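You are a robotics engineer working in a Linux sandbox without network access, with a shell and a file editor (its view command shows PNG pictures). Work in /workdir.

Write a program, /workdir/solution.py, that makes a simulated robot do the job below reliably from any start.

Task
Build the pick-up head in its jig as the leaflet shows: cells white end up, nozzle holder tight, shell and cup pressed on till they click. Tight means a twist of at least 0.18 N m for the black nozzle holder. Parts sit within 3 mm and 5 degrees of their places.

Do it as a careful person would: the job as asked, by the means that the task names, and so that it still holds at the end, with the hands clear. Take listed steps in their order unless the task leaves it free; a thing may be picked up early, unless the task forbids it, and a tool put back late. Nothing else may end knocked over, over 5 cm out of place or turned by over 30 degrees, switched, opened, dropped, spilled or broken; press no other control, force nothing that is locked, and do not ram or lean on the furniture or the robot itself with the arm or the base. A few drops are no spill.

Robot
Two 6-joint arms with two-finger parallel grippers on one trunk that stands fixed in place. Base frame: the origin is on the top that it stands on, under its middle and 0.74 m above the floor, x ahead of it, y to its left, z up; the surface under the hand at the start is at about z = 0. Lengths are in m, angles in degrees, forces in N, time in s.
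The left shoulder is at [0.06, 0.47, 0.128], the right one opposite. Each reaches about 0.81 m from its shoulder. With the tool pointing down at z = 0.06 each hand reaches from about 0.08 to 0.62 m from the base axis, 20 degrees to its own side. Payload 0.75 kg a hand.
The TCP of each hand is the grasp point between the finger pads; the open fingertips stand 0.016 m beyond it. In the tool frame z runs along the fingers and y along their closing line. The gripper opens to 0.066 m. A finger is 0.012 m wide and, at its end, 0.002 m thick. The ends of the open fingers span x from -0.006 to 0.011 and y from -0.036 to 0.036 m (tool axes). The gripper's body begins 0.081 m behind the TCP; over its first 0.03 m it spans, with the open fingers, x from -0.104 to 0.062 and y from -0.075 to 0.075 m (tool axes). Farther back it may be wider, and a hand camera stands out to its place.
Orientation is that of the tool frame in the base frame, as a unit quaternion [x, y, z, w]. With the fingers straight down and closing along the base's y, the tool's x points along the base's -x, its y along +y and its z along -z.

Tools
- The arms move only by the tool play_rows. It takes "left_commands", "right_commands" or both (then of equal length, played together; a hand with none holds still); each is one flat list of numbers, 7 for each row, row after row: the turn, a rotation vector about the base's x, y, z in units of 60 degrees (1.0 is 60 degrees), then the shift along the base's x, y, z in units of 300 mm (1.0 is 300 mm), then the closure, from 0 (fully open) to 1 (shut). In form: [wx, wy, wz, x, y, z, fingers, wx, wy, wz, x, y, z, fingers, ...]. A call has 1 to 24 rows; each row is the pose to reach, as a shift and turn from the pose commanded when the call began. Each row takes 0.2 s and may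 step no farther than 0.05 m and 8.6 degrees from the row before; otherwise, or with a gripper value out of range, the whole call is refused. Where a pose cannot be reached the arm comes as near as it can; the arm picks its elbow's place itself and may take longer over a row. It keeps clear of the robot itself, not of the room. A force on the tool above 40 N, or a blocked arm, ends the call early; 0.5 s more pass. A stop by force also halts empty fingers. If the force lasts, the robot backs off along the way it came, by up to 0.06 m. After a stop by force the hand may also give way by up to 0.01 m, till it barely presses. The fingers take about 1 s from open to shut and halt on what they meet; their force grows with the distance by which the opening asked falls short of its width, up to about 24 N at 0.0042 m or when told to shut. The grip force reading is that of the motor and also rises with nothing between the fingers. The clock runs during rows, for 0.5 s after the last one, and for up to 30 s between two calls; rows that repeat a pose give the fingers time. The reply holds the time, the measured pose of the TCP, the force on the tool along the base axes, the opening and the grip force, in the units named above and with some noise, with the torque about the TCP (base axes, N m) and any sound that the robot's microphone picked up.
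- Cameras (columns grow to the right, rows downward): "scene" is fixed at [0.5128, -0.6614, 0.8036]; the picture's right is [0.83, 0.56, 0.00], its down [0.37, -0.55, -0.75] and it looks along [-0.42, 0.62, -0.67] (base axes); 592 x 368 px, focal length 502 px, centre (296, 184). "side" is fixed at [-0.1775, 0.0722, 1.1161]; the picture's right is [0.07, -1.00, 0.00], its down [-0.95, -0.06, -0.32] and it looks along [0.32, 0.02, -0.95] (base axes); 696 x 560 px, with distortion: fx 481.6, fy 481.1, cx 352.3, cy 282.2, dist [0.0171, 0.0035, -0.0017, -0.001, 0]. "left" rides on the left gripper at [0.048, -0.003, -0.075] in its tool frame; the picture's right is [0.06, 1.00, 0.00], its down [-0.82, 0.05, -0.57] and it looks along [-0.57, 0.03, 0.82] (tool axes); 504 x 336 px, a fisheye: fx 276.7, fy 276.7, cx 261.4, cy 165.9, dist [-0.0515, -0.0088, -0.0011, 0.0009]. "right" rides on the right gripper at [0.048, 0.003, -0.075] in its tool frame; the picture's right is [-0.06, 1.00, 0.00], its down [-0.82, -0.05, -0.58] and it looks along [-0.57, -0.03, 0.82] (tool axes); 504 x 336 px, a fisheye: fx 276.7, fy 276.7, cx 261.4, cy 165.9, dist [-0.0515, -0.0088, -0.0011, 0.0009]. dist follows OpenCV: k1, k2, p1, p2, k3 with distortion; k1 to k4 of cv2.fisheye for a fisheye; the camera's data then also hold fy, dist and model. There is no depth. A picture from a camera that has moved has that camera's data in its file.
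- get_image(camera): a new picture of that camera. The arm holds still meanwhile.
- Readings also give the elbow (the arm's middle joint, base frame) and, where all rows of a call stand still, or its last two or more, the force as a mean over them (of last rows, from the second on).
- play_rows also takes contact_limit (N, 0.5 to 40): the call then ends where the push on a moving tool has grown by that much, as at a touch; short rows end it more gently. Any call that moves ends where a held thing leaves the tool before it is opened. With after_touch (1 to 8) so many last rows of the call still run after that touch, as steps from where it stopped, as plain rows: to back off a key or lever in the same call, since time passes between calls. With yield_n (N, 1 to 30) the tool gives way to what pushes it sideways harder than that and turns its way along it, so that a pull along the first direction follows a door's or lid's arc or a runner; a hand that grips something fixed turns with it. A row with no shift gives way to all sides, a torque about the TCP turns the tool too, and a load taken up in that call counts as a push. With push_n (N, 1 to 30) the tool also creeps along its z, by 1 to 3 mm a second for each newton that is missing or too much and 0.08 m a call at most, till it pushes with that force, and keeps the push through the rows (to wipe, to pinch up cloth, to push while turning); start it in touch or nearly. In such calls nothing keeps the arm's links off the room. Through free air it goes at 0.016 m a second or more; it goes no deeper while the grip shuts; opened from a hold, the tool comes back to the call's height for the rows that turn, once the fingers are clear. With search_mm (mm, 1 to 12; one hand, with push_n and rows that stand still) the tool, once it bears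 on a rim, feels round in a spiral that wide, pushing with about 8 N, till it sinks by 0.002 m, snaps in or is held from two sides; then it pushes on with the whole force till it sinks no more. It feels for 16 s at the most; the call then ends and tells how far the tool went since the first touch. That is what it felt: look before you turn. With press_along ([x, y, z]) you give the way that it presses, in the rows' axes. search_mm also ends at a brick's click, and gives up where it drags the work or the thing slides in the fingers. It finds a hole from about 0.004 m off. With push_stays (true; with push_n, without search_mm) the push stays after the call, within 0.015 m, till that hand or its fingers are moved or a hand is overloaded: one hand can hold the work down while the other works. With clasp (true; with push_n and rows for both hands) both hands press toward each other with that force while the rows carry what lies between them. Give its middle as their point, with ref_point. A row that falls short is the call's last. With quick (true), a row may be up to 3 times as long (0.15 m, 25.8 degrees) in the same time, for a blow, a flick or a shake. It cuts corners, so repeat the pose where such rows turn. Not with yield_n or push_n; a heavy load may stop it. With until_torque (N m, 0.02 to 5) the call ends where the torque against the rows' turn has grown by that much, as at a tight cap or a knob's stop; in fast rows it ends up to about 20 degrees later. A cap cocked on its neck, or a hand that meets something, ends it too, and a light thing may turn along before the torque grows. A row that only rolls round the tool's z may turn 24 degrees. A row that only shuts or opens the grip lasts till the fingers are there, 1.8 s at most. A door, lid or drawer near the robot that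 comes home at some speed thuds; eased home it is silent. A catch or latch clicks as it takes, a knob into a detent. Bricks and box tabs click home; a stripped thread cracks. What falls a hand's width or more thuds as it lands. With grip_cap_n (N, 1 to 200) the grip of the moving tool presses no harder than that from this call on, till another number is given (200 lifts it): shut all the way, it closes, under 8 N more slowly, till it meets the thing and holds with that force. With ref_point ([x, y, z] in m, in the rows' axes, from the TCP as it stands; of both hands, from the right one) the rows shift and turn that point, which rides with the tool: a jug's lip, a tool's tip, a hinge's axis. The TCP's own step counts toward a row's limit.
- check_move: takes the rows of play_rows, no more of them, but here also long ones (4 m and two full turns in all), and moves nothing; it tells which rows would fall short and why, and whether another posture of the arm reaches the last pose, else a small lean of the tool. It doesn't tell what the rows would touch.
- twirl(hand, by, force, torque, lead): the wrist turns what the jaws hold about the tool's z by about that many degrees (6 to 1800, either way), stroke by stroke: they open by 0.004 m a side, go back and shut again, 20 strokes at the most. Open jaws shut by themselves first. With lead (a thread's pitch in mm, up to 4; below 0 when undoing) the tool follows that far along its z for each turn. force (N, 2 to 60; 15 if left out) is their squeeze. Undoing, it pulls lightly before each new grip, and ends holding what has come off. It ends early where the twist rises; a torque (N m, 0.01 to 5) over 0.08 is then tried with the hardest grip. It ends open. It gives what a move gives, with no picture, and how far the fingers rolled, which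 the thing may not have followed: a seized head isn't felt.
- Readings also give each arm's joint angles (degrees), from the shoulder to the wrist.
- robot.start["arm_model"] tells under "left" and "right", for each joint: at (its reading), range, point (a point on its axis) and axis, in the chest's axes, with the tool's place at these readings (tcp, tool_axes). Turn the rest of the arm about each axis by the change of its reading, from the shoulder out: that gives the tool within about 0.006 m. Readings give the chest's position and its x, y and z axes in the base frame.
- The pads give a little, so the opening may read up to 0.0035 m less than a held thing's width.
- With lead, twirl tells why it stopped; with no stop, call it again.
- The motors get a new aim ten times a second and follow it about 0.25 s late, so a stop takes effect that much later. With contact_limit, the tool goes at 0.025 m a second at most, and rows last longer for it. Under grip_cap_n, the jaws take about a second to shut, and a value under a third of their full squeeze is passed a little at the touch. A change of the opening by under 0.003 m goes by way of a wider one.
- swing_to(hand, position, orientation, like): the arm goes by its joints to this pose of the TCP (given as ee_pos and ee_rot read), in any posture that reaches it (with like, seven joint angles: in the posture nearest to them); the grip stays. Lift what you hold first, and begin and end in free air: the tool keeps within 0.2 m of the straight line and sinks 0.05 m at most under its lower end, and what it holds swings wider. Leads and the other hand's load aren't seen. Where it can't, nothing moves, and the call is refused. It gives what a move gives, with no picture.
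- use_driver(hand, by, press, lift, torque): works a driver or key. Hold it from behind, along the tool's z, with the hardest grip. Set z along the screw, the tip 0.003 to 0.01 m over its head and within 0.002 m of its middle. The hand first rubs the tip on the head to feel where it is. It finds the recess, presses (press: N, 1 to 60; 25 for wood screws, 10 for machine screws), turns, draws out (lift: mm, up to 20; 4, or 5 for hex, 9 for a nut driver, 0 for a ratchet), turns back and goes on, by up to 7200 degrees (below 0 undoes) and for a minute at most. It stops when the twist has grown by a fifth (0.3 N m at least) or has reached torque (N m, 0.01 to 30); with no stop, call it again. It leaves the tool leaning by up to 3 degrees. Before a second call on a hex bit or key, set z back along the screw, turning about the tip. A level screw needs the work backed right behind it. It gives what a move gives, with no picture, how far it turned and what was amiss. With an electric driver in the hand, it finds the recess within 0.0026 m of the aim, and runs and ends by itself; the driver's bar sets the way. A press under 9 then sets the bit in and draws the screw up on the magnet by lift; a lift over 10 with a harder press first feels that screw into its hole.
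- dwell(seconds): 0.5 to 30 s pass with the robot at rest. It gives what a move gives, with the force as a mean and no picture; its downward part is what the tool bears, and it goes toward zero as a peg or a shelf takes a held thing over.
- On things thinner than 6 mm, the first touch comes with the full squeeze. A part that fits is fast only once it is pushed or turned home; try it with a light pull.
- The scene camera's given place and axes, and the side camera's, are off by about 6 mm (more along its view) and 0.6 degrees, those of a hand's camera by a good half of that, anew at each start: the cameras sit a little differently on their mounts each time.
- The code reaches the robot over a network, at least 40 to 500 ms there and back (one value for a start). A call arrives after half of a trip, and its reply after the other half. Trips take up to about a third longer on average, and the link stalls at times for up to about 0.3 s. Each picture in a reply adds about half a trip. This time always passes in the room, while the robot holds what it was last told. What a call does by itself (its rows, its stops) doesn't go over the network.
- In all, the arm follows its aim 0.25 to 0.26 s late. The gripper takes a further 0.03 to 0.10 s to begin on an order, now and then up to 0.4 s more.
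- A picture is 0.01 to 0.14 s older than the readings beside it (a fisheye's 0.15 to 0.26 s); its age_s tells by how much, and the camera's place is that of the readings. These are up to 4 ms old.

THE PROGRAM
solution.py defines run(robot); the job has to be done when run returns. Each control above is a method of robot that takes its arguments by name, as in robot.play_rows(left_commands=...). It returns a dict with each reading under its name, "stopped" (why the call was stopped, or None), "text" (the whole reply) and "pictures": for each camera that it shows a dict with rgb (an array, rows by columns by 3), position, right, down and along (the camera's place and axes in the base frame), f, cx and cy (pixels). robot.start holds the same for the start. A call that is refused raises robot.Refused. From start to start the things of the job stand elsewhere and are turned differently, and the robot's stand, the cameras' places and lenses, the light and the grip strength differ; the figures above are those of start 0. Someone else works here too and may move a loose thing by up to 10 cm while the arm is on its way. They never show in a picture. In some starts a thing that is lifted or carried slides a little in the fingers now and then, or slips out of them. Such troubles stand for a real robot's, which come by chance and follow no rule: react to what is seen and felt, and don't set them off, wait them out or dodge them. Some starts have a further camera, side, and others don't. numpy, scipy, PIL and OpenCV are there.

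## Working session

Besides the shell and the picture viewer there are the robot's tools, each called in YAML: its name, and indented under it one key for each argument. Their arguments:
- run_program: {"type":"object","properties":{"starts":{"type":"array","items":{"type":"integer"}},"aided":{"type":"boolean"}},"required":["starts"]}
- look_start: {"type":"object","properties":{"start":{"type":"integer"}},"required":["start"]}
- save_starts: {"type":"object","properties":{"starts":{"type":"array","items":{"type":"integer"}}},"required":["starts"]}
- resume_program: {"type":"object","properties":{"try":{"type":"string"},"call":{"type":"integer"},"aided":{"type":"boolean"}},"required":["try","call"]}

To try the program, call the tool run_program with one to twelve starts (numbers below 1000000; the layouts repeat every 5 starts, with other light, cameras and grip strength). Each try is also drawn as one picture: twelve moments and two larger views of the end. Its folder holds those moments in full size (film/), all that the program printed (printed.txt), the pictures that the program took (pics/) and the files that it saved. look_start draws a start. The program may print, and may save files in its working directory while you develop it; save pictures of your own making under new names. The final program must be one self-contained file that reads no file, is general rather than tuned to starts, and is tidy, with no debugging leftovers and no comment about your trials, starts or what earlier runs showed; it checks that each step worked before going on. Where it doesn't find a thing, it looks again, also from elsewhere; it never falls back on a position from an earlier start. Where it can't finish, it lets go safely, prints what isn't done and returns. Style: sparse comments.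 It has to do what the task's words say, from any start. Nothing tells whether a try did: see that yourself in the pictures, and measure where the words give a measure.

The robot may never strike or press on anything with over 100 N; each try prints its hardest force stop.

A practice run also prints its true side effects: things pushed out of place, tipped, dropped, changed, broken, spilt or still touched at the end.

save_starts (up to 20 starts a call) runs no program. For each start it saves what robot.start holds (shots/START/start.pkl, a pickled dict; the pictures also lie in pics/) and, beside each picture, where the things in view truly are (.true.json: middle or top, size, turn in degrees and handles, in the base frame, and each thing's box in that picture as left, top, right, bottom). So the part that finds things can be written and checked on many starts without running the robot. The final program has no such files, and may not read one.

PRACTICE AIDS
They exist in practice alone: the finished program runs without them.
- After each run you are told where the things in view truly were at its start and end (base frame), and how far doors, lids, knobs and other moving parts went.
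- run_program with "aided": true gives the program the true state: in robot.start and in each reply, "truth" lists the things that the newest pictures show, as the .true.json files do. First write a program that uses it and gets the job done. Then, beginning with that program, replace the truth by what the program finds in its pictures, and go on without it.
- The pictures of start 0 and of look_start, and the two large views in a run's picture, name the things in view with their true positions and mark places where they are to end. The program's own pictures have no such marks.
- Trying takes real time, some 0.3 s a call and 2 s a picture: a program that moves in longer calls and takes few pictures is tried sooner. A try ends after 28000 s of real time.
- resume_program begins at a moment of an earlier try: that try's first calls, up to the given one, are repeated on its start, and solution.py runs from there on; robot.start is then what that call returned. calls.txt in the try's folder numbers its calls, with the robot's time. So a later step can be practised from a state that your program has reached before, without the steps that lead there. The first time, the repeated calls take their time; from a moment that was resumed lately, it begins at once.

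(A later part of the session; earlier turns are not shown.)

```bash
cd /workdir && ls && wc -l src/*.py && cat build.py && cat src/d_arm.py
```

```text
ba.pkl
ba.py
ba0.pkl
build.py
cam.py
errm.py
explore.py
fing.py
jigba.py
kin.py
lst.py
mont.py
pics
plot.py
replay.py
runs
shots
show.sh
solution.py
src
src_v1
start0
t1.py
t10.py
t2.py
t3.py
t4.py
t5.py
t6.py
t7.py
t8.py
t9.py
tmp
v
x_all.py
x_cell.py
x_hold.py
x_id.py
x_lib.py
x_ring.py
x_sag.py
x_survey.py
x_tq.py
   80 src/a_geom.py
  109 src/b_shapes.py
  175 src/c_view.py
  234 src/d_arm.py
  287 src/e_map.py
   95 src/f_room.py
  141 src/g_job.py
  418 src/h_job.py
   55 src/z_dev.py
 1594 total
import sys,glob,base64
main=sys.argv[1] if len(sys.argv)>1 else None
fs=[f for f in sorted(glob.glob('src/*.py')) if 'z_dev' not in f]
s=''.join(open(f).read() for f in fs)
if main:
    s+=open('src/z_dev.py').read()
    if len(sys.argv)>2: s+='STATE = %r\n'%base64.b64encode(open(sys.argv[2],'rb').read())
    s+=open(main).read()
open('solution.py','w').write(s)


DOWN = np.diag([-1.0, 1.0, -1.0])
JOINTS = [0, 1, 3, 4, 5, 6]
STIFFNESS = np.array([300, 300, 300, 40, 40, 40])
FULL_OPENING = 0.066
TIP = 0.0165
# The left finger's outline in tool axes, from its pad: outer edge, end, inner edge, then the linkage behind.
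FINGER = np.array([[18.7, 21.6, -30], [9.7, 0.2, 16.8], [-0.4, -0.1, 16.1], [-21, 5.7, -40],
                   [-27, 7, -55], [-30, 60, -60], [24, 40, -52], [27, 25, -38]]) * MM


class Trouble(Exception):
    pass


class Arm:
    """Moves one arm by its joints, and keeps the model of where its hand truly is."""

    def __init__(self, robot, name):
        self.robot, self.name = robot, name
        model, chest = robot.start["arm_model"][name], np.array(robot.start["chest position"])
        self.points = np.array(model["point"])[JOINTS] + chest
        self.shoulder = self.points[1]
        self.side = np.sign(self.shoulder[1])
        # The right arm counts some joints the other way round.
        self.sense = np.array([self.side, 1, 1, self.side, 1, self.side])
        self.home = np.radians(model["at"])[JOINTS] * self.sense
        self.limits = np.radians(model["range"])[JOINTS]
        self.axes = unit(np.array(model["axis"])[JOINTS]) * self.sense[:, None]
        self.tool = frame(model["tcp"] + chest, Rotation.from_matrix(np.array(model["tool_axes"]).T).as_matrix())
        self.offsets, self.shift, self.slack = np.zeros(6), np.zeros(3), np.zeros(6)
        self.closure, self.load, self.heard, self.bias = 0.0, None, [], np.zeros(6)
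        self.read(robot.start)
        self.aim = self.forward(self.q)[0]
        camera = inv(self.aim) @ View(robot.start["pictures"][name]).pose
        self.mount = frame([0.048, -0.003 * self.side, -0.075], camera[:3, :3])
        # Rows count from the commanded pose, which this makes known.
        self.read(robot.swing_to(hand=name, position=robot.start[name + "_ee_pos"], orientation=robot.start[name + "_ee_rot"],
                                 like=robot.start[name + "_joint angles"]))

    def read(self, reply):
        self.reply = reply
        pose = frame(reply[self.name + "_ee_pos"], Rotation.from_quat(reply[self.name + "_ee_rot"]).as_matrix())
        self.q = self.inverse(pose, np.radians(reply[self.name + "_joint angles"])[JOINTS] * self.sense)[0]
        self.opening = reply[self.name + "_opening"]
        self.force = np.array(reply[self.name + "_wrist_force"])

    def forward(self, q):
        T, points, axes = np.eye(4), [], []
        for angle, point, axis in zip(q - self.home, self.points, self.axes):
            points.append(apply(T, point)), axes.append(T[:3, :3] @ axis)
            R = rot(axis * angle)
            T = T @ frame(point - R @ point, R)
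        T = T @ self.tool
        return T, np.vstack([np.cross(axes, T[:3, 3] - np.array(points)).T, np.transpose(axes)])

    def inverse(self, pose, q):
        for _ in range(30):
            T, J = self.forward(q)
            miss = gap(pose, T)
            if abs(miss).max() < 1e-6:
                break
            step = np.linalg.solve(J.T @ J + 1e-6 * np.eye(6), J.T @ miss)
            q = q + step * min(1, 0.5 / abs(step).max())
        return q, abs(miss).max() < 1e-4

    def true_pose(self, q):
        return nudged(self.forward(q + self.offsets)[0], self.slack + np.r_[self.shift, 0, 0, 0])

    @property
    def pose(self):
        return self.true_pose(self.q)

    @property
    def clicked(self):
        return self.heard[-1:] in (["snap"], ["click"])

    def joints_for(self, pose, near=None):
        """The joint readings at which the hand truly has this pose; None if it is out of reach."""
        if near is None:
            away = pose[:3, 3] - self.shoulder
            swing = -np.arctan2(away[1], away[0])
            near = np.array([swing, 0.2, 1.8, 0, 1.2, wrap(swing + heading(pose) + np.pi)])
        q, found = self.inverse(nudged(pose, -self.slack - np.r_[self.shift, 0, 0, 0]), near + self.offsets)
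        q = q - self.offsets
        inside = (q > self.limits[:, 0] + 3 * DEG).all() and (q < self.limits[:, 1] - 3 * DEG).all()
        return q if found and inside and q[2] > 22 * DEG else None

    def line(self, start, end, step):
        """Joint readings along a straight line between two sets of them."""
        a, b = self.forward(start)[0], self.forward(end)[0]
        count = int(max(np.linalg.norm(b[:3, 3] - a[:3, 3]) / step, abs(end - start)[[0, 3, 4, 5]].max() / (6 * DEG),
                        abs((end - start) @ [1, 0, 0, 0, 0, -1]) / (7 * DEG))) + 1
        path = []
        for t in np.arange(1, count + 1) / count:
            q = start + t * (end - start)
            path.append(self.inverse(frame(a[:3, 3] + t * (b - a)[:3, 3], self.forward(q)[0][:3, :3]), q)[0])
        return path

    def call(self, tool, **arguments):
        reply = getattr(self.robot, tool)(**arguments)
        self.heard += re.findall("snap|click|pop|crack", " ".join(s for s in reply["text"].splitlines() if s.startswith("heard")))
        return reply

    def play(self, aims, **options):
        """Sends poses, as the readings would give them, for the motors to aim at."""
        rows = [np.r_[d[3:] / (60 * DEG), d[:3] / 0.3, self.closure] for d in (gap(T, self.aim) for T in aims)]
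        self.read(self.call("play_rows", **{self.name + "_commands": np.ravel(rows).tolist()}, **options))
        self.aim = self.forward(self.q)[0] if self.reply["stopped"] else aims[-1]
        return not self.reply["stopped"]

    def lead(self, q, way=0):
        """How far the aims must lie from these joint readings to make up for weight, and for friction in a move."""
        reach = np.linalg.norm((self.forward(q)[0][:3, 3] - self.shoulder)[:2])
        sag = np.array([0, 0.1 + 1.7 * reach, 0.52, 0, 0, 0])
        friction = np.array([0.13, 1.7 * reach, 0.4 + 0.4 * reach, 0.07, 0.22, 0.1])
        return (way * friction - sag) * DEG - self.bias

    def follow(self, path, trust=0.0):
        """Goes through these joint readings. In free air, the share `trust` of the miss at the end is learnt."""
        aim, last, way, goal = self.inverse(self.aim, self.q)[0], self.q, np.zeros(6), path[-1]
        while path:
            aims = [self.aim]
            while path and len(aims) < 20 and np.linalg.norm(gap(aims[-1], aims[0])[3:]) < 150 * DEG:
                q = path.pop(0)
                moving = abs(q - last) > 0.1 * DEG
                way, last = np.where(moving, np.sign(q - last), way), np.where(moving, q, last)
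                aim = np.where(way != 0, q + self.lead(q, way), aim)
                before = aims[-1]
                d = gap(self.forward(aim)[0], before)
                parts = int(max(np.linalg.norm(d[:3]) / 0.048, np.linalg.norm(d[3:]) / (8.4 * DEG))) + 1
                aims += [nudged(before, d * k / parts) for k in range(1, parts + 1)]
            if not self.play(aims[1:] + aims[-1:]):
                raise Trouble(f"the {self.name} arm was {self.reply['stopped']}")
        self.bias = self.bias + trust * (self.q - goal).clip(-DEG, DEG)

    def reach(self, pose, near):
        q = self.joints_for(pose, near)
        if q is None:
            raise Trouble(f"the {self.name} arm cannot reach {pose[:3, 3].round(3)}")
        return q

    def glide(self, pose, step=0.03):
        self.follow(self.line(self.q, self.reach(pose, self.q), step))

    def shove(self, d):
        """Nudges the aim. Small steps one way are followed far better than a move there and back."""
        count = max(2, int(np.linalg.norm(d[:3]) / 0.005) + 1)
        if not self.play([nudged(self.aim, d * min(k / count, 1)) for k in range(1, count + 2)]):
            raise Trouble(f"the {self.name} arm was {self.reply['stopped']}")

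    def sink(self, pose, tolerance=MM):
        """Comes down on a pose through free air, in steps that each take up a part of the miss."""
        for _ in range(14):
            miss = gap(pose, self.pose)
            if self.force[2] > 8:
                break
            say('  sink', -miss / U6, self.force)
            if miss[2] > -0.8 * tolerance and np.hypot(*miss[:2]) < tolerance:
                return True
            step = 0.6 * miss
            step[2] = min(0.65 * miss[2] + 0.8 * max(np.hypot(*miss[:2]) - tolerance, 0), -0.3 * MM)
            self.shove(step)
        return False

    def lean_on(self, point, force):
        """Makes the soft joints press straight down on a point with about this much more force."""
        T, J = self.forward(self.q + self.offsets)
        q = self.inverse(self.aim, self.q)[0] - force * (lever(point - T[:3, 3]) @ J)[2] / STIFFNESS
        self.play([self.forward(q)[0]] * 2)

    def relax(self):
        """Sets the aim so that the arm neither presses nor creeps."""
        self.play([self.forward(self.q + self.lead(self.q))[0]] * 2)

    def roll(self, angle, step=8 * DEG, **options):
        """Turns the hand about its own axis. False if that is stopped."""
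        pieces = int(abs(angle) / (20 * step)) + 1
        count = int(abs(angle) / pieces / step) + 1
        turns = [standing(0, 0, angle / pieces * k / count) for k in range(1, count + 1)]
        return all(self.play([self.aim @ turn for turn in turns], **options) for _ in range(pieces))

    def twist(self, count=3):
        """The mean torque against a roll that does up a screw."""
        readings = []
        for _ in range(count):
            self.play([self.aim])
            readings.append(-np.dot(self.reply[self.name + "_wrist_torque"], self.forward(self.q)[0][:3, 2]))
        return np.mean(readings)

    def grip(self, opening, force=200):
        self.closure = float(np.clip(1 - opening / FULL_OPENING, 0, 1))
        self.play([self.aim] * 3, grip_cap_n=force)

    def picture(self):
        view = View(self.call("get_image", camera=self.name)["pictures"][self.name])
        view.arm, view.q, view.opening = self, self.q, self.opening
        return view

    def fingers(self, opening):
        return [(FINGER + [0, opening / 2, 0]) * [1, s, 1] for s in (-1, 1)]

    def mask_fingers(self, view):
        mask = np.zeros_like(view.clear)
        for corners in self.fingers(view.opening):
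            X = np.linspace(corners, np.roll(corners, -1, 0), 6).transpose(1, 0, 2).reshape(-1, 3)
            cv2.fillPoly(mask, [view.pixels(apply(inv(self.mount), X)).round().astype(np.int32)], 1)
        mask[300:] = mask[170:, :100] = mask[170:, 420:] = 1
        view.clear[cv2.dilate(mask, np.ones((7, 7))) > 0] = 0

    def calibrate(self, views):
        """Finds how the camera sits on the hand from where the fingers' edges show."""
        nominal, d = self.mount, np.zeros(6)
        prior = np.diag(np.r_[4 * MM, 4 * MM, 6 * MM, np.full(3, 0.4 * DEG)] ** -2.0) * 4
        spans = [(0, np.linspace(0.3, 0.95, 14)), (1, np.linspace(0.2, 0.8, 6)), (2, np.linspace(0.04, 0.7, 16))]
        for width in (22, 14, 8, 5, 3, 2, 2):
            A, b = prior.copy(), -prior @ d
            for view in views:
                view.pose = nudged(nominal, d)
                X, t = (np.vstack(part) for part in zip(*[
                    (c[i] + (c[i + 1] - c[i]) * along[:, None], np.tile((c[i + 1] - c[i]) * s, (len(along), 1)))
                    for s, c in zip((-1, 1), self.fingers(view.opening)) for i, along in spans]))
                uv, n = view.normals(X, unit(t))
                s = np.arange(-width - 1, width + 1.01, 0.25)
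                shade = view.sample(view.smooth, uv[:, None] + s[:, None] * n[:, None]).mean(-1)
                rise = (shade[:, 4:] - shade[:, :-4]) * (shade[:, :-4] < 110)
                weight = (rise - 0.7 * rise.max(1, keepdims=True)).clip(0) * (abs(s[2:-2] - s[2:-2][rise.argmax(1), None]) < 1.3)
                miss = weight @ s[2:-2] / (weight.sum(1) + 1e-9)
                weight = (rise.max(1) > 8) / (1 + (miss / (width / 4)) ** 2) * 2 / width
                J = -view.slopes(X, n, view.pose[:3, 3])
                A, b = A + J.T @ (J * weight[:, None]), b + J.T @ (weight * miss)
            d = d + np.linalg.solve(A, b)
        self.mount = nudged(nominal, d)
```

```bash
cd /workdir && cat src/h_job.py
```

```text
# Width between the pads, opening to come with, TCP height on the part and its axis ahead of the TCP, lift to clear,
# and the opening and the height at which the fingertips can push it down.
Grip = namedtuple("Grip", "width opening height ahead lift straddle top")
GRIPS = {"cell": Grip(0.014, 0.034, 0.043, 0.0025, 0.032, 0.002, 0.0492),
         "pump": Grip(0.0155, 0.034, 0.046, 0.002, 0.032, 0.008, 0.046),
         "shell": Grip(0.046, 0.066, 0.046, 0.0025, 0.045, 0.032, 0.0561),
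         "filter": Grip(0.014, 0.034, 0.029, 0.004, 0.025, 0.002, 0.024),
         "seal ring": Grip(0.0045, 0.066, 0.0025, 0.005, 0.025, 0.027, 0.005),
         "nozzle holder": Grip(0.032, 0.054, 0.024, 0.0, 0.05, 0.022, 0.022),
         "cup": Grip(0.0145, 0.034, 0.019, 0.004, 0.025, 0.011, 0.018)}
# The body that takes a part, the part's place in it, how far it goes in from the mouth, and how far the hand goes with it.
Seat = namedtuple("Seat", "base place depth lead_in")
RING_WALL = 0.0152
THREAD = 0.0055
TIGHT = 0.245
PECKS = np.array([[0, 0], [0, 0], [0, 0], [0.8, 0], [-0.8, 0], [0, 0.8], [0, -0.8], [0, 0],
                  [1.1, 1.1], [-1.1, -1.1], [1.1, -1.1], [-1.1, 1.1], [2, 0], [-2, 0], [0, 2], [0, -2]]) * MM


def seat_in(base, x, y, z, depth, lead_in):
    return Seat(base, frame(np.array([x, y, z]) * MM), depth * MM, lead_in * MM)


def hold_on(part, lean):
    """The hand's pose in a part's own axes. The ring would squash, so it is pinched by the top of its wall."""
    grip = GRIPS[part.kind]
    point = np.array([grip.ahead, 0, 0])
    if part.kind == "seal ring":
        sunk = min(0.012, (part.height - grip.height) / (abs(np.sin(lean)) + 1e-9))
        point += [np.sign(lean) * (sunk / 2 - 0.006), RING_WALL, TIP + sunk / 2 * abs(np.tan(lean))]
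    return frame(UP * grip.height, rot([0, lean, 0]) @ DOWN) @ frame(-point)


class Job(Bench):
    def __init__(self, robot):
        super().__init__(robot)
        plate, shell = self.plate, self.shell
        seats = [seat_in(plate, 9.6, 9.5, 6, 13.2, 8), seat_in(plate, 9.6, -9.5, 6, 13.2, 8), seat_in(plate, -9.4, 0, 6.2, 13, 7),
                 seat_in(plate, 0, 0, 12.2, 7, 6), seat_in(shell, 0, 0, 56, 14, 8), seat_in(shell, 0, 0, 56.1, 14, 3),
                 seat_in(shell, 0, 0, 61, 9, 5), seat_in(self.holder, 0, 0, 44.2, 6.8, 6)]
        self.seats, self.to_do = dict(zip(self.parts, seats)), list(self.parts)

    def home(self, part):
        return self.seats[part].base.pose @ self.seats[part].place

    def awkwardness(self, arm, pose, lift, opening, part, haste=0.05):
        """The cost of having the hand at a pose and lift above it; infinite where the arm cannot."""
        low = arm.joints_for(pose)
        high = None if low is None else arm.joints_for(raised(pose, lift), low)
        if high is None or max(elbow_out(low), elbow_out(high)) > 0:
            return np.inf
        near = [b for b in self.others(part) if part is not self.ring or b not in (self.rest, self.shell, self.filter)]
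        strain = (low[5] / (130 * DEG)) ** 4 + (low[3] / (60 * DEG)) ** 2 + max(0, 1.2 - high[2] / (40 * DEG)) * 3
        return 3 * self.room.crowding(pose, opening, near) + 0.3 * strain + haste * abs(low[5] - arm.q[5])

    def turns(self, part):
        return ALL_ROUND[::2 if part.kind in ROUND else 18]

    def best_turn(self, arm, part, held):
        """The cost and the best turn about the vertical for a part, held so, in its seat."""
        grip, seat, costs = GRIPS[part.kind], self.seats[part], []
        for turn in self.turns(part):
            pose = raised(self.home(part) @ standing(0, 0, turn), seat.depth - seat.lead_in)
            cost = self.awkwardness(arm, pose @ inv(held), grip.lift, grip.width + 0.008, part)
            costs.append((cost + 3 * (part is self.shell and turn != 0), turn))
        return min(costs)

    def plan_grasp(self, arm, part):
        """The cost of taking a part to its seat, and the hand's pose for it in the part's own axes."""
        grip, best = GRIPS[part.kind], (np.inf, None)
        for lean in np.array([0, 12, -12, 20, -20, 28, -28, 35, -35]) * DEG:
            cost = (lean / (22 * DEG)) ** 2 + 0.3 * (lean != 0)
            hold = hold_on(part, lean)
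            if cost < best[0] and part.kind in ROUND:
                cost += self.best_turn(arm, part, inv(hold))[0]
            for turn in self.turns(part) if cost < best[0] else []:
                T = standing(0, 0, turn) @ hold
                total = cost + self.awkwardness(arm, part.pose @ T, grip.lift, grip.opening, part)
                if total < best[0] and part.kind not in ROUND:
                    total += self.best_turn(arm, part, inv(T))[0]
                best = min(best, (total, T), key=lambda c: c[0])
        return best

    def take_hold(self, arm, part):
        """Enters a part as held: the pads have centred it and set it parallel to themselves."""
        held = inv(arm.pose) @ part.pose
        pivot = apply(held, UP * GRIPS[part.kind].height)
        if part.kind in ROUND:
            axis = held[:3, 2]
            turn = np.cross(axis, unit(axis * [1, 0, 1]))
        else:
            face = held[:3, abs(held[1, :2]).argmax()]
            turn = np.cross(face * np.sign(face[1]), [0, 1, 0])
        aside = RING_WALL * (part is self.ring) - pivot[1]
        self.map.put(part, frame([0, aside, 0]) @ swung(held, pivot, turn), np.zeros(6), holder=arm)
        self.map.loosen(part, 0.6 if part is self.ring else 1.0, 0.25)
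        arm.load = part
        for group in self.groups:
            if len(group) > 1 and any(b is part for b, _ in group):
                group[:] = [(b, offset) for b, offset in group if b is not part]
                for body, _ in group:
                    self.map.loosen(body, 1.5, 0.1)

    def check_load(self, arm):
        """Looks at what the hand holds, which may have slid or gone."""
        part = arm.load
        if abs(arm.opening - GRIPS[part.kind].width) > 0.004:
            raise Trouble(f"the {part.kind} is not between the fingers")
        self.map.loosen(part, 0.15, 0.03)
        self.look(arm)

    def fetch(self, part):
        """Takes a part up with the arm that suits it best, and gives that arm."""
        grip = GRIPS[part.kind]
        for _ in range(6):
            if part.place is None:
                self.seek(part)
            if part is self.shell:
                self.square_up(part)
            cost, hold, arm = min((self.plan_grasp(arm, part) + (arm,) for arm in self.arms), key=lambda p: p[0])
            if cost == np.inf:
                raise Trouble(f"the {part.kind} is out of reach")
            say('pick', part.kind, arm.name, round(cost, 2), 'lean', np.arccos(-hold[2, 2]) / DEG, 'yaw', heading(part.pose @ hold) / DEG + 180)
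            self.engage(arm)
            arm.closure = 1 - grip.opening / FULL_OPENING
            planned = part.pose
            self.travel(arm, raised(part.pose @ hold, grip.lift + 0.01), stay_up=True)
            view = self.look(arm)
            if (view.match.get(part) or 0) < 0.45:
                self.map.forget(part)
                self.spot(view, part)
                continue
            if np.linalg.norm(gap(part.pose, planned)[:3]) > 0.012:
                continue
            self.travel(arm, raised(part.pose @ hold, grip.lift))
            if not self.sees(arm, part):
                continue
            if part is self.ring:
                self.widen_gap(arm, hold)
            arm.sink(raised(part.pose @ hold, 0.01), 1.5 * MM)
            if not self.sees(arm, part):
                continue
            arm.sink(raised(part.pose @ hold, 0.004), 0.8 * MM)
            arm.sink(part.pose @ hold, 0.8 * MM)
            arm.grip(0)
            self.take_hold(arm, part)
            say(' held', arm.opening, arm.reply[arm.name + '_grip_force'], part.place[:3, 3] / MM, part.place[:2, 2] / DEG)
            arm.glide(raised(arm.pose, grip.lift), 0.004)
            self.check_load(arm)
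            return arm
        raise Trouble(f"the {part.kind} could not be picked up")

    def widen_gap(self, arm, hold):
        """Pushes the ring against the pin of its rest, so that a finger fits in at the other side."""
        ring = self.ring
        if ring.pose[2, 3] > 0.006:
            arm.sink(ring.pose @ hold @ frame([0, 0.0045, 0.003]), 2 * MM)
            arm.grip(0.043)
            ring.place = frame(-0.007 * arm.pose[:3, 1]) @ ring.place
            self.map.loosen(ring, 2, 0.1)
            arm.glide(raised(arm.pose, 0.035), 0.008)
            self.look(arm)
        arm.closure = 1 - 0.012 / FULL_OPENING
        arm.glide(raised(ring.pose @ hold, 0.022), 0.008)
        self.look(arm)

    def square_up(self, part):
        """Counts a square part's turn from the side that is nearest to its seat's."""
        turn = heading(inv(self.home(part)) @ part.pose)
        part.place = part.pose = part.pose @ standing(0, 0, wrap(turn, np.pi / 2) - turn)

    def insert(self, arm, part):
        """Feels a held part into the mouth of its seat; where it meets the rim, lifts it and tries again."""
        seat = self.seats[part]
        cost, turn = self.best_turn(arm, part, part.place)
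        say('insert', part.kind, round(cost, 2))

        def mouth(height=0.0):
            return raised(self.home(part) @ standing(0, 0, turn), seat.depth + height)

        def hand(height, aside=(0, 0)):
            return frame([*aside, 0]) @ mouth(height) @ inv(part.place)

        height = self.headroom(arm, hand(0))
        self.travel(arm, hand(0.01), stay_up=True)
        self.check_load(arm)
        for level in np.linspace(height, 0.022, int(height / 0.04) + 2)[1:]:
            arm.glide(hand(level), 0.008)
            self.check_load(arm)
        arm.heard = []
        for aside in PECKS:
            arm.sink(hand(0.012, aside), 1.5 * MM)
            self.check_load(arm)
            arm.sink(hand(0.004, aside), 0.9 * MM)
            free = arm.force[2]
            for _ in range(30):
                miss = gap(arm.pose @ part.place, mouth())[:3] - [*aside, 0]
                say('  step', miss / MM, arm.force, tail(arm.reply))
                if miss[2] < -seat.lead_in or arm.force[2] > free + 3:
                    break
                arm.shove(np.r_[-0.5 * miss[:2] * (miss[2] > -0.002), -0.0013, 0, 0, 0])
            if miss[2] < -min(0.5 * seat.lead_in, 0.004) or arm.clicked or part in (self.ring, self.holder, self.cup):
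                return
            self.map.loosen(part, 0.7, 0.1)
            arm.glide(hand(0.018), 0.008)
        raise Trouble(f"the {part.kind} does not go in")

    def press(self, arm, point, force):
        """Presses down, harder step by step, till something clicks or the force is reached."""
        for _ in range(int(force / 2)):
            if arm.clicked or arm.force[2] > force:
                break
            arm.lean_on(point, 3)
            say('  press', gap(arm.pose, frame(point))[:3] / MM, arm.force, tail(arm.reply))

    def release(self, arm, part):
        seat, turn = self.seats[part], heading(inv(self.home(part)) @ arm.pose @ part.place)
        arm.relax()
        arm.grip(arm.opening + min(0.008, arm.opening))
        arm.load = None
        turn -= 0 if part.kind in ROUND else wrap(turn, np.pi / 2)
        self.map.put_on(part, seat.base, seat.place @ standing(0, 0, turn), spread(0.4, 3, 0.7, 0.5))
        self.back_off(arm, GRIPS[part.kind].lift)

    def back_off(self, arm, lift):
        arm.glide(raised(arm.pose, lift), 0.006)
        arm.grip(FULL_OPENING)

    def vantage(self, arm, part, tried):
        """Brings a hand to where its camera looks at a part's place aslant, between the open fingers, from a new side."""
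        spots = apply(self.home(part), np.outer(np.linspace(0.4, 1, 5), UP * part.height))
        front = [b for b in self.others(part) if b is not self.seats[part].base]
        poses = [pointing_down(spots[-1] + UP * 0.045, yaw) @ frame([0.05, 0, 0]) for yaw in ALL_ROUND[::3]]
        costs = [self.awkwardness(arm, pose, 0.01, FULL_OPENING, None, 0.5) + 3 * hidden((pose @ arm.mount)[:3, 3], spots, front).mean()
                 + sum(4 * max(0, 1 - abs(wrap(heading(pose) - yaw))) for yaw in tried) for pose in poses]
        tried.append(heading(poses[np.argmin(costs)]))
        arm.closure = 0.0
        self.travel(arm, poses[np.argmin(costs)])

    def inspect(self, arm, part):
        """Looks how a part sits. Gives the nudge from its place, or None if it is not at its seat."""
        seat, tried = self.seats[part], []
        home = seat.place @ standing(0, 0, heading(inv(self.home(part)) @ part.pose))
        guesses = [(raised(home, h), spread(0.3, 1.0, 0.5, 0.5)) for h in np.arange(0, seat.depth + 0.002, 0.003)]
        if part is self.ring:
            guesses += [(nudged(home, np.r_[0, 0, 0.0095, rot(UP * a)[:, 0] * tilt * DEG]), spread(1, 0.7, 4, 0.5))
                        for a in ALL_ROUND[::9] for tilt in (17, 31)]
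            guesses += [(raised(home, seat.depth), spread(2.5, 0.5, 3, 0.5))]
        self.map.forget(part)
        while len(tried) < 3:
            self.vantage(arm, part, tried)
            view = self.look(arm)
            found = self.map.choose(view, part, seat.base, guesses)
            cv2.imwrite(f'i{len(LOG):03d}.jpg', overlay(view, self.map.known))
            say(' result', found and gap(part.pose, seat.base.pose @ home) / U6, truth(part.kind.split()[-1]))
            if found:
                return gap(part.pose, seat.base.pose @ home)
        return None

    def push_down(self, part, force):
        """Presses a part into its seat with both fingertips, one of them on its high side."""
        straddle, top = GRIPS[part.kind][-2:]
        rim = apply(inv(self.home(part)) @ part.pose, [rot(UP * a)[:, 0] * (straddle / 2 + 0.002) + UP * top for a in ALL_ROUND])
        crest = rim[(rim[:, 2] - np.hypot(*rim[:, :2].T)).argmax()]
        high, side = max(crest[2] - top, 0), heading(self.home(part)) + np.arctan2(crest[1], crest[0])
        # Where the ring hangs on the neck's top, the backs of the fingers first ease it over the edge.
        hung = part is self.ring and high > 0.01 and np.hypot(*apply(inv(self.home(part)) @ part.pose, UP * top / 2)[:2]) + RING_WALL * (1 - part.pose[2, 2]) > 0.0019
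        if hung:
            straddle, top, high = 0.0165, self.seats[part].depth, max(high + top - self.seats[part].depth, 0)
        plans = []
        for arm in self.arms:
            for turn in np.radians([90, -90, 70, -70, 110, -110, 45, -45, 135, -135]):
                pose = pointing_down(apply(self.home(part), UP * top), side + turn) @ frame([-0.004, 0, -TIP])
                cost = self.awkwardness(arm, pose, 0.04, straddle, part)
                plans.append((cost + 2 * np.cos(turn) ** 2 + 2 * self.parked(arm), arm, inv(self.home(part)) @ pose))
        cost, arm, hold = min(plans, key=lambda p: p[0])
        say('push', part.kind, cost, arm.name, side / DEG, 'hung', hung, high)
        self.engage(arm)
        arm.closure, arm.heard = 1 - straddle / FULL_OPENING, []
        self.travel(arm, raised(self.home(part) @ hold, high + 0.025))
        self.look(arm)
        arm.sink(raised(self.home(part) @ hold, high + 0.005), 0.7 * MM)
        free = arm.force[2]
        for _ in range(20):
            miss = gap(arm.pose, self.home(part) @ hold)[:3]
            say('  step', miss / MM, arm.force, tail(arm.reply))
            if miss[2] < 0.0015 * (part is self.ring) or arm.force[2] > free + 5 or arm.clicked:
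                break
            arm.shove(np.r_[-0.5 * miss[:2], -0.0015, 0, 0, 0])
        if part is not self.ring:
            self.press(arm, apply(self.home(part), UP * top), force)
        arm.relax()
        arm.grip(straddle + 0.0035)
        self.back_off(arm, 0.02 + part.height - top + high + 0.02 * (part is self.ring))
        return arm

    def settle(self, arm, part):
        """Sees to it that a part that was let go sits in its place. False if it is not there."""
        clicks = part in (self.shell, self.cup)
        for force in (12, 18, 24, 30, 30, None):
            off = self.inspect(arm, part)
            if off is None:
                return False
            if off[2] < 0.0025 + THREAD * (part is self.holder) and np.hypot(*off[3:5]) < 4 * DEG and (arm.clicked or not clicks):
                return True
            if force is None:
                raise Trouble(f"the {part.kind} does not go home")
            arm = self.push_down(part, force)

    def plan_strokes(self):
        """The arm, the hand's first pose in the holder's axes and the length of the strokes that turn it."""
        holder, plans = self.holder, []
        holds = [pointing_down(UP * 0.0225, -yaw) for yaw in ALL_ROUND[::3]]
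        for arm in self.arms:
            costs = np.tile([self.awkwardness(arm, holder.pose @ hold, 0.035, 0.046, holder, 0) for hold in holds], 2)
            for span in (4, 8, 12):
                plans += [(costs[k:k + span + 2].max() - 0.04 * span + 0.1 * self.parked(arm), arm, hold, span * 15 * DEG)
                          for k, hold in enumerate(holds)]
        cost, arm, hold, stroke = min(plans, key=lambda p: p[0])
        say('strokes', cost, arm.name, stroke / DEG)
        if cost == np.inf:
            raise Trouble("the nozzle holder is out of reach")
        return arm, hold, stroke

    def centre_on(self, arm, part, hold):
        """Brings the open fingers down round a part."""
        for height, tolerance in ((0.012, 1.5 * MM), (0, 0.7 * MM)):
            if not self.sees(arm, part):
                raise Trouble(f"the {part.kind} is not where it was")
            arm.sink(raised(part.pose @ hold, height), tolerance)
        arm.relax()

    def screw_down(self):
        """Runs the holder down its thread in slow strokes and tightens it. Gives the arm that did it."""
        holder = self.holder
        arm, hold, stroke = self.plan_strokes()
        self.engage(arm)
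        arm.closure, arm.heard = 1 - 0.046 / FULL_OPENING, []
        self.travel(arm, raised(holder.pose @ hold, 0.035))
        arm.roll(3 * DEG)
        idle = arm.twist(10)
        self.centre_on(arm, holder, hold)
        first = arm.q[5]
        for _ in range(int(5 * 2 * np.pi / stroke)):
            tight = self.stroke(arm, first - stroke, idle)
            arm.relax()
            arm.grip(0.046)
            if tight:
                self.back_off(arm, 0.045)
                return arm
            arm.roll(arm.q[5] - first)
            self.map.loosen(holder, 0.1, 0.5)
            self.look(arm)
            if np.linalg.norm(gap(arm.pose, holder.pose @ hold)[:2]) > 1.3 * MM:
                arm.glide(raised(holder.pose @ hold, 0.03), 0.008)
                self.centre_on(arm, holder, hold)
        raise Trouble("the nozzle holder does not come tight")

    def stroke(self, arm, end, idle):
        """Turns the holder with a light grip till the wrist is at this angle. True if it has come tight."""
        arm.grip(0, 12)
        for _ in range(5):
            if arm.q[5] < end + 15 * DEG:
                break
            if not arm.roll(min(arm.q[5] - end, 50 * DEG), 2.7 * DEG, until_torque=0.09):
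                arm.relax()
            say(' roll', arm.q[5] / DEG, gap(arm.pose, self.holder.pose)[:3] / MM, arm.force, arm.reply[arm.name + '_wrist_torque'][2], arm.opening, tail(arm.reply))
            if arm.twist(3) - idle > 0.085:
                return self.tighten(arm, idle)
        return False

    def tighten(self, arm, idle):
        """Turns on in small steps till the twist is well over what is asked, pressing so that the shell stays on."""
        arm.grip(0)
        arm.lean_on(arm.pose[:3, 3], 9)
        for step in range(18):
            twist = arm.twist(4) - idle
            if twist > TIGHT:
                twist = (twist + arm.twist(4) - idle) / 2
            say('  tighten', arm.q[5] / DEG, '%.3f' % twist, gap(arm.pose, self.holder.pose)[:3] / MM, arm.force, arm.heard)
            if twist > TIGHT or twist < 0.05 and step > 2:
                break
            arm.roll((1.2 if twist > 0.15 else 2) * DEG)
        if arm.heard[-1:] == ["pop"]:
            self.press(arm, arm.pose[:3, 3], 20)
        return twist > TIGHT

    def mount(self, part):
        """Brings a part to its place and makes sure of it."""
        seat = self.seats[part]
        for _ in range(4):
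            arm = self.fetch(part)
            self.insert(arm, part)
            if part in (self.shell, self.cup):
                self.press(arm, (arm.pose @ part.place)[:3, 3], 15)
            self.release(arm, part)
            if self.settle(arm, part):
                break
        else:
            raise Trouble(f"the {part.kind} does not stay in its place")
        if part is self.holder:
            checkpoint(self, 'screw')
            off = self.inspect(self.screw_down(), part)
            if off is None or off[2] > 0.002:
                raise Trouble("the nozzle holder is tight but not down on the ring")
        turn = heading(inv(self.home(part)) @ part.pose)
        turn -= 0 if part.kind in ROUND else wrap(turn, np.pi / 2)
        self.map.put_on(part, seat.base, seat.place @ standing(0, 0, turn), spread(0.15, 0.2, 0.1, 0.3))

    def build(self):
        while self.to_do:
            checkpoint(self, str(8 - len(self.to_do)))
            self.mount(self.to_do[0])
            self.to_do.pop(0)
        for arm in self.arms:
            self.park(arm)
```

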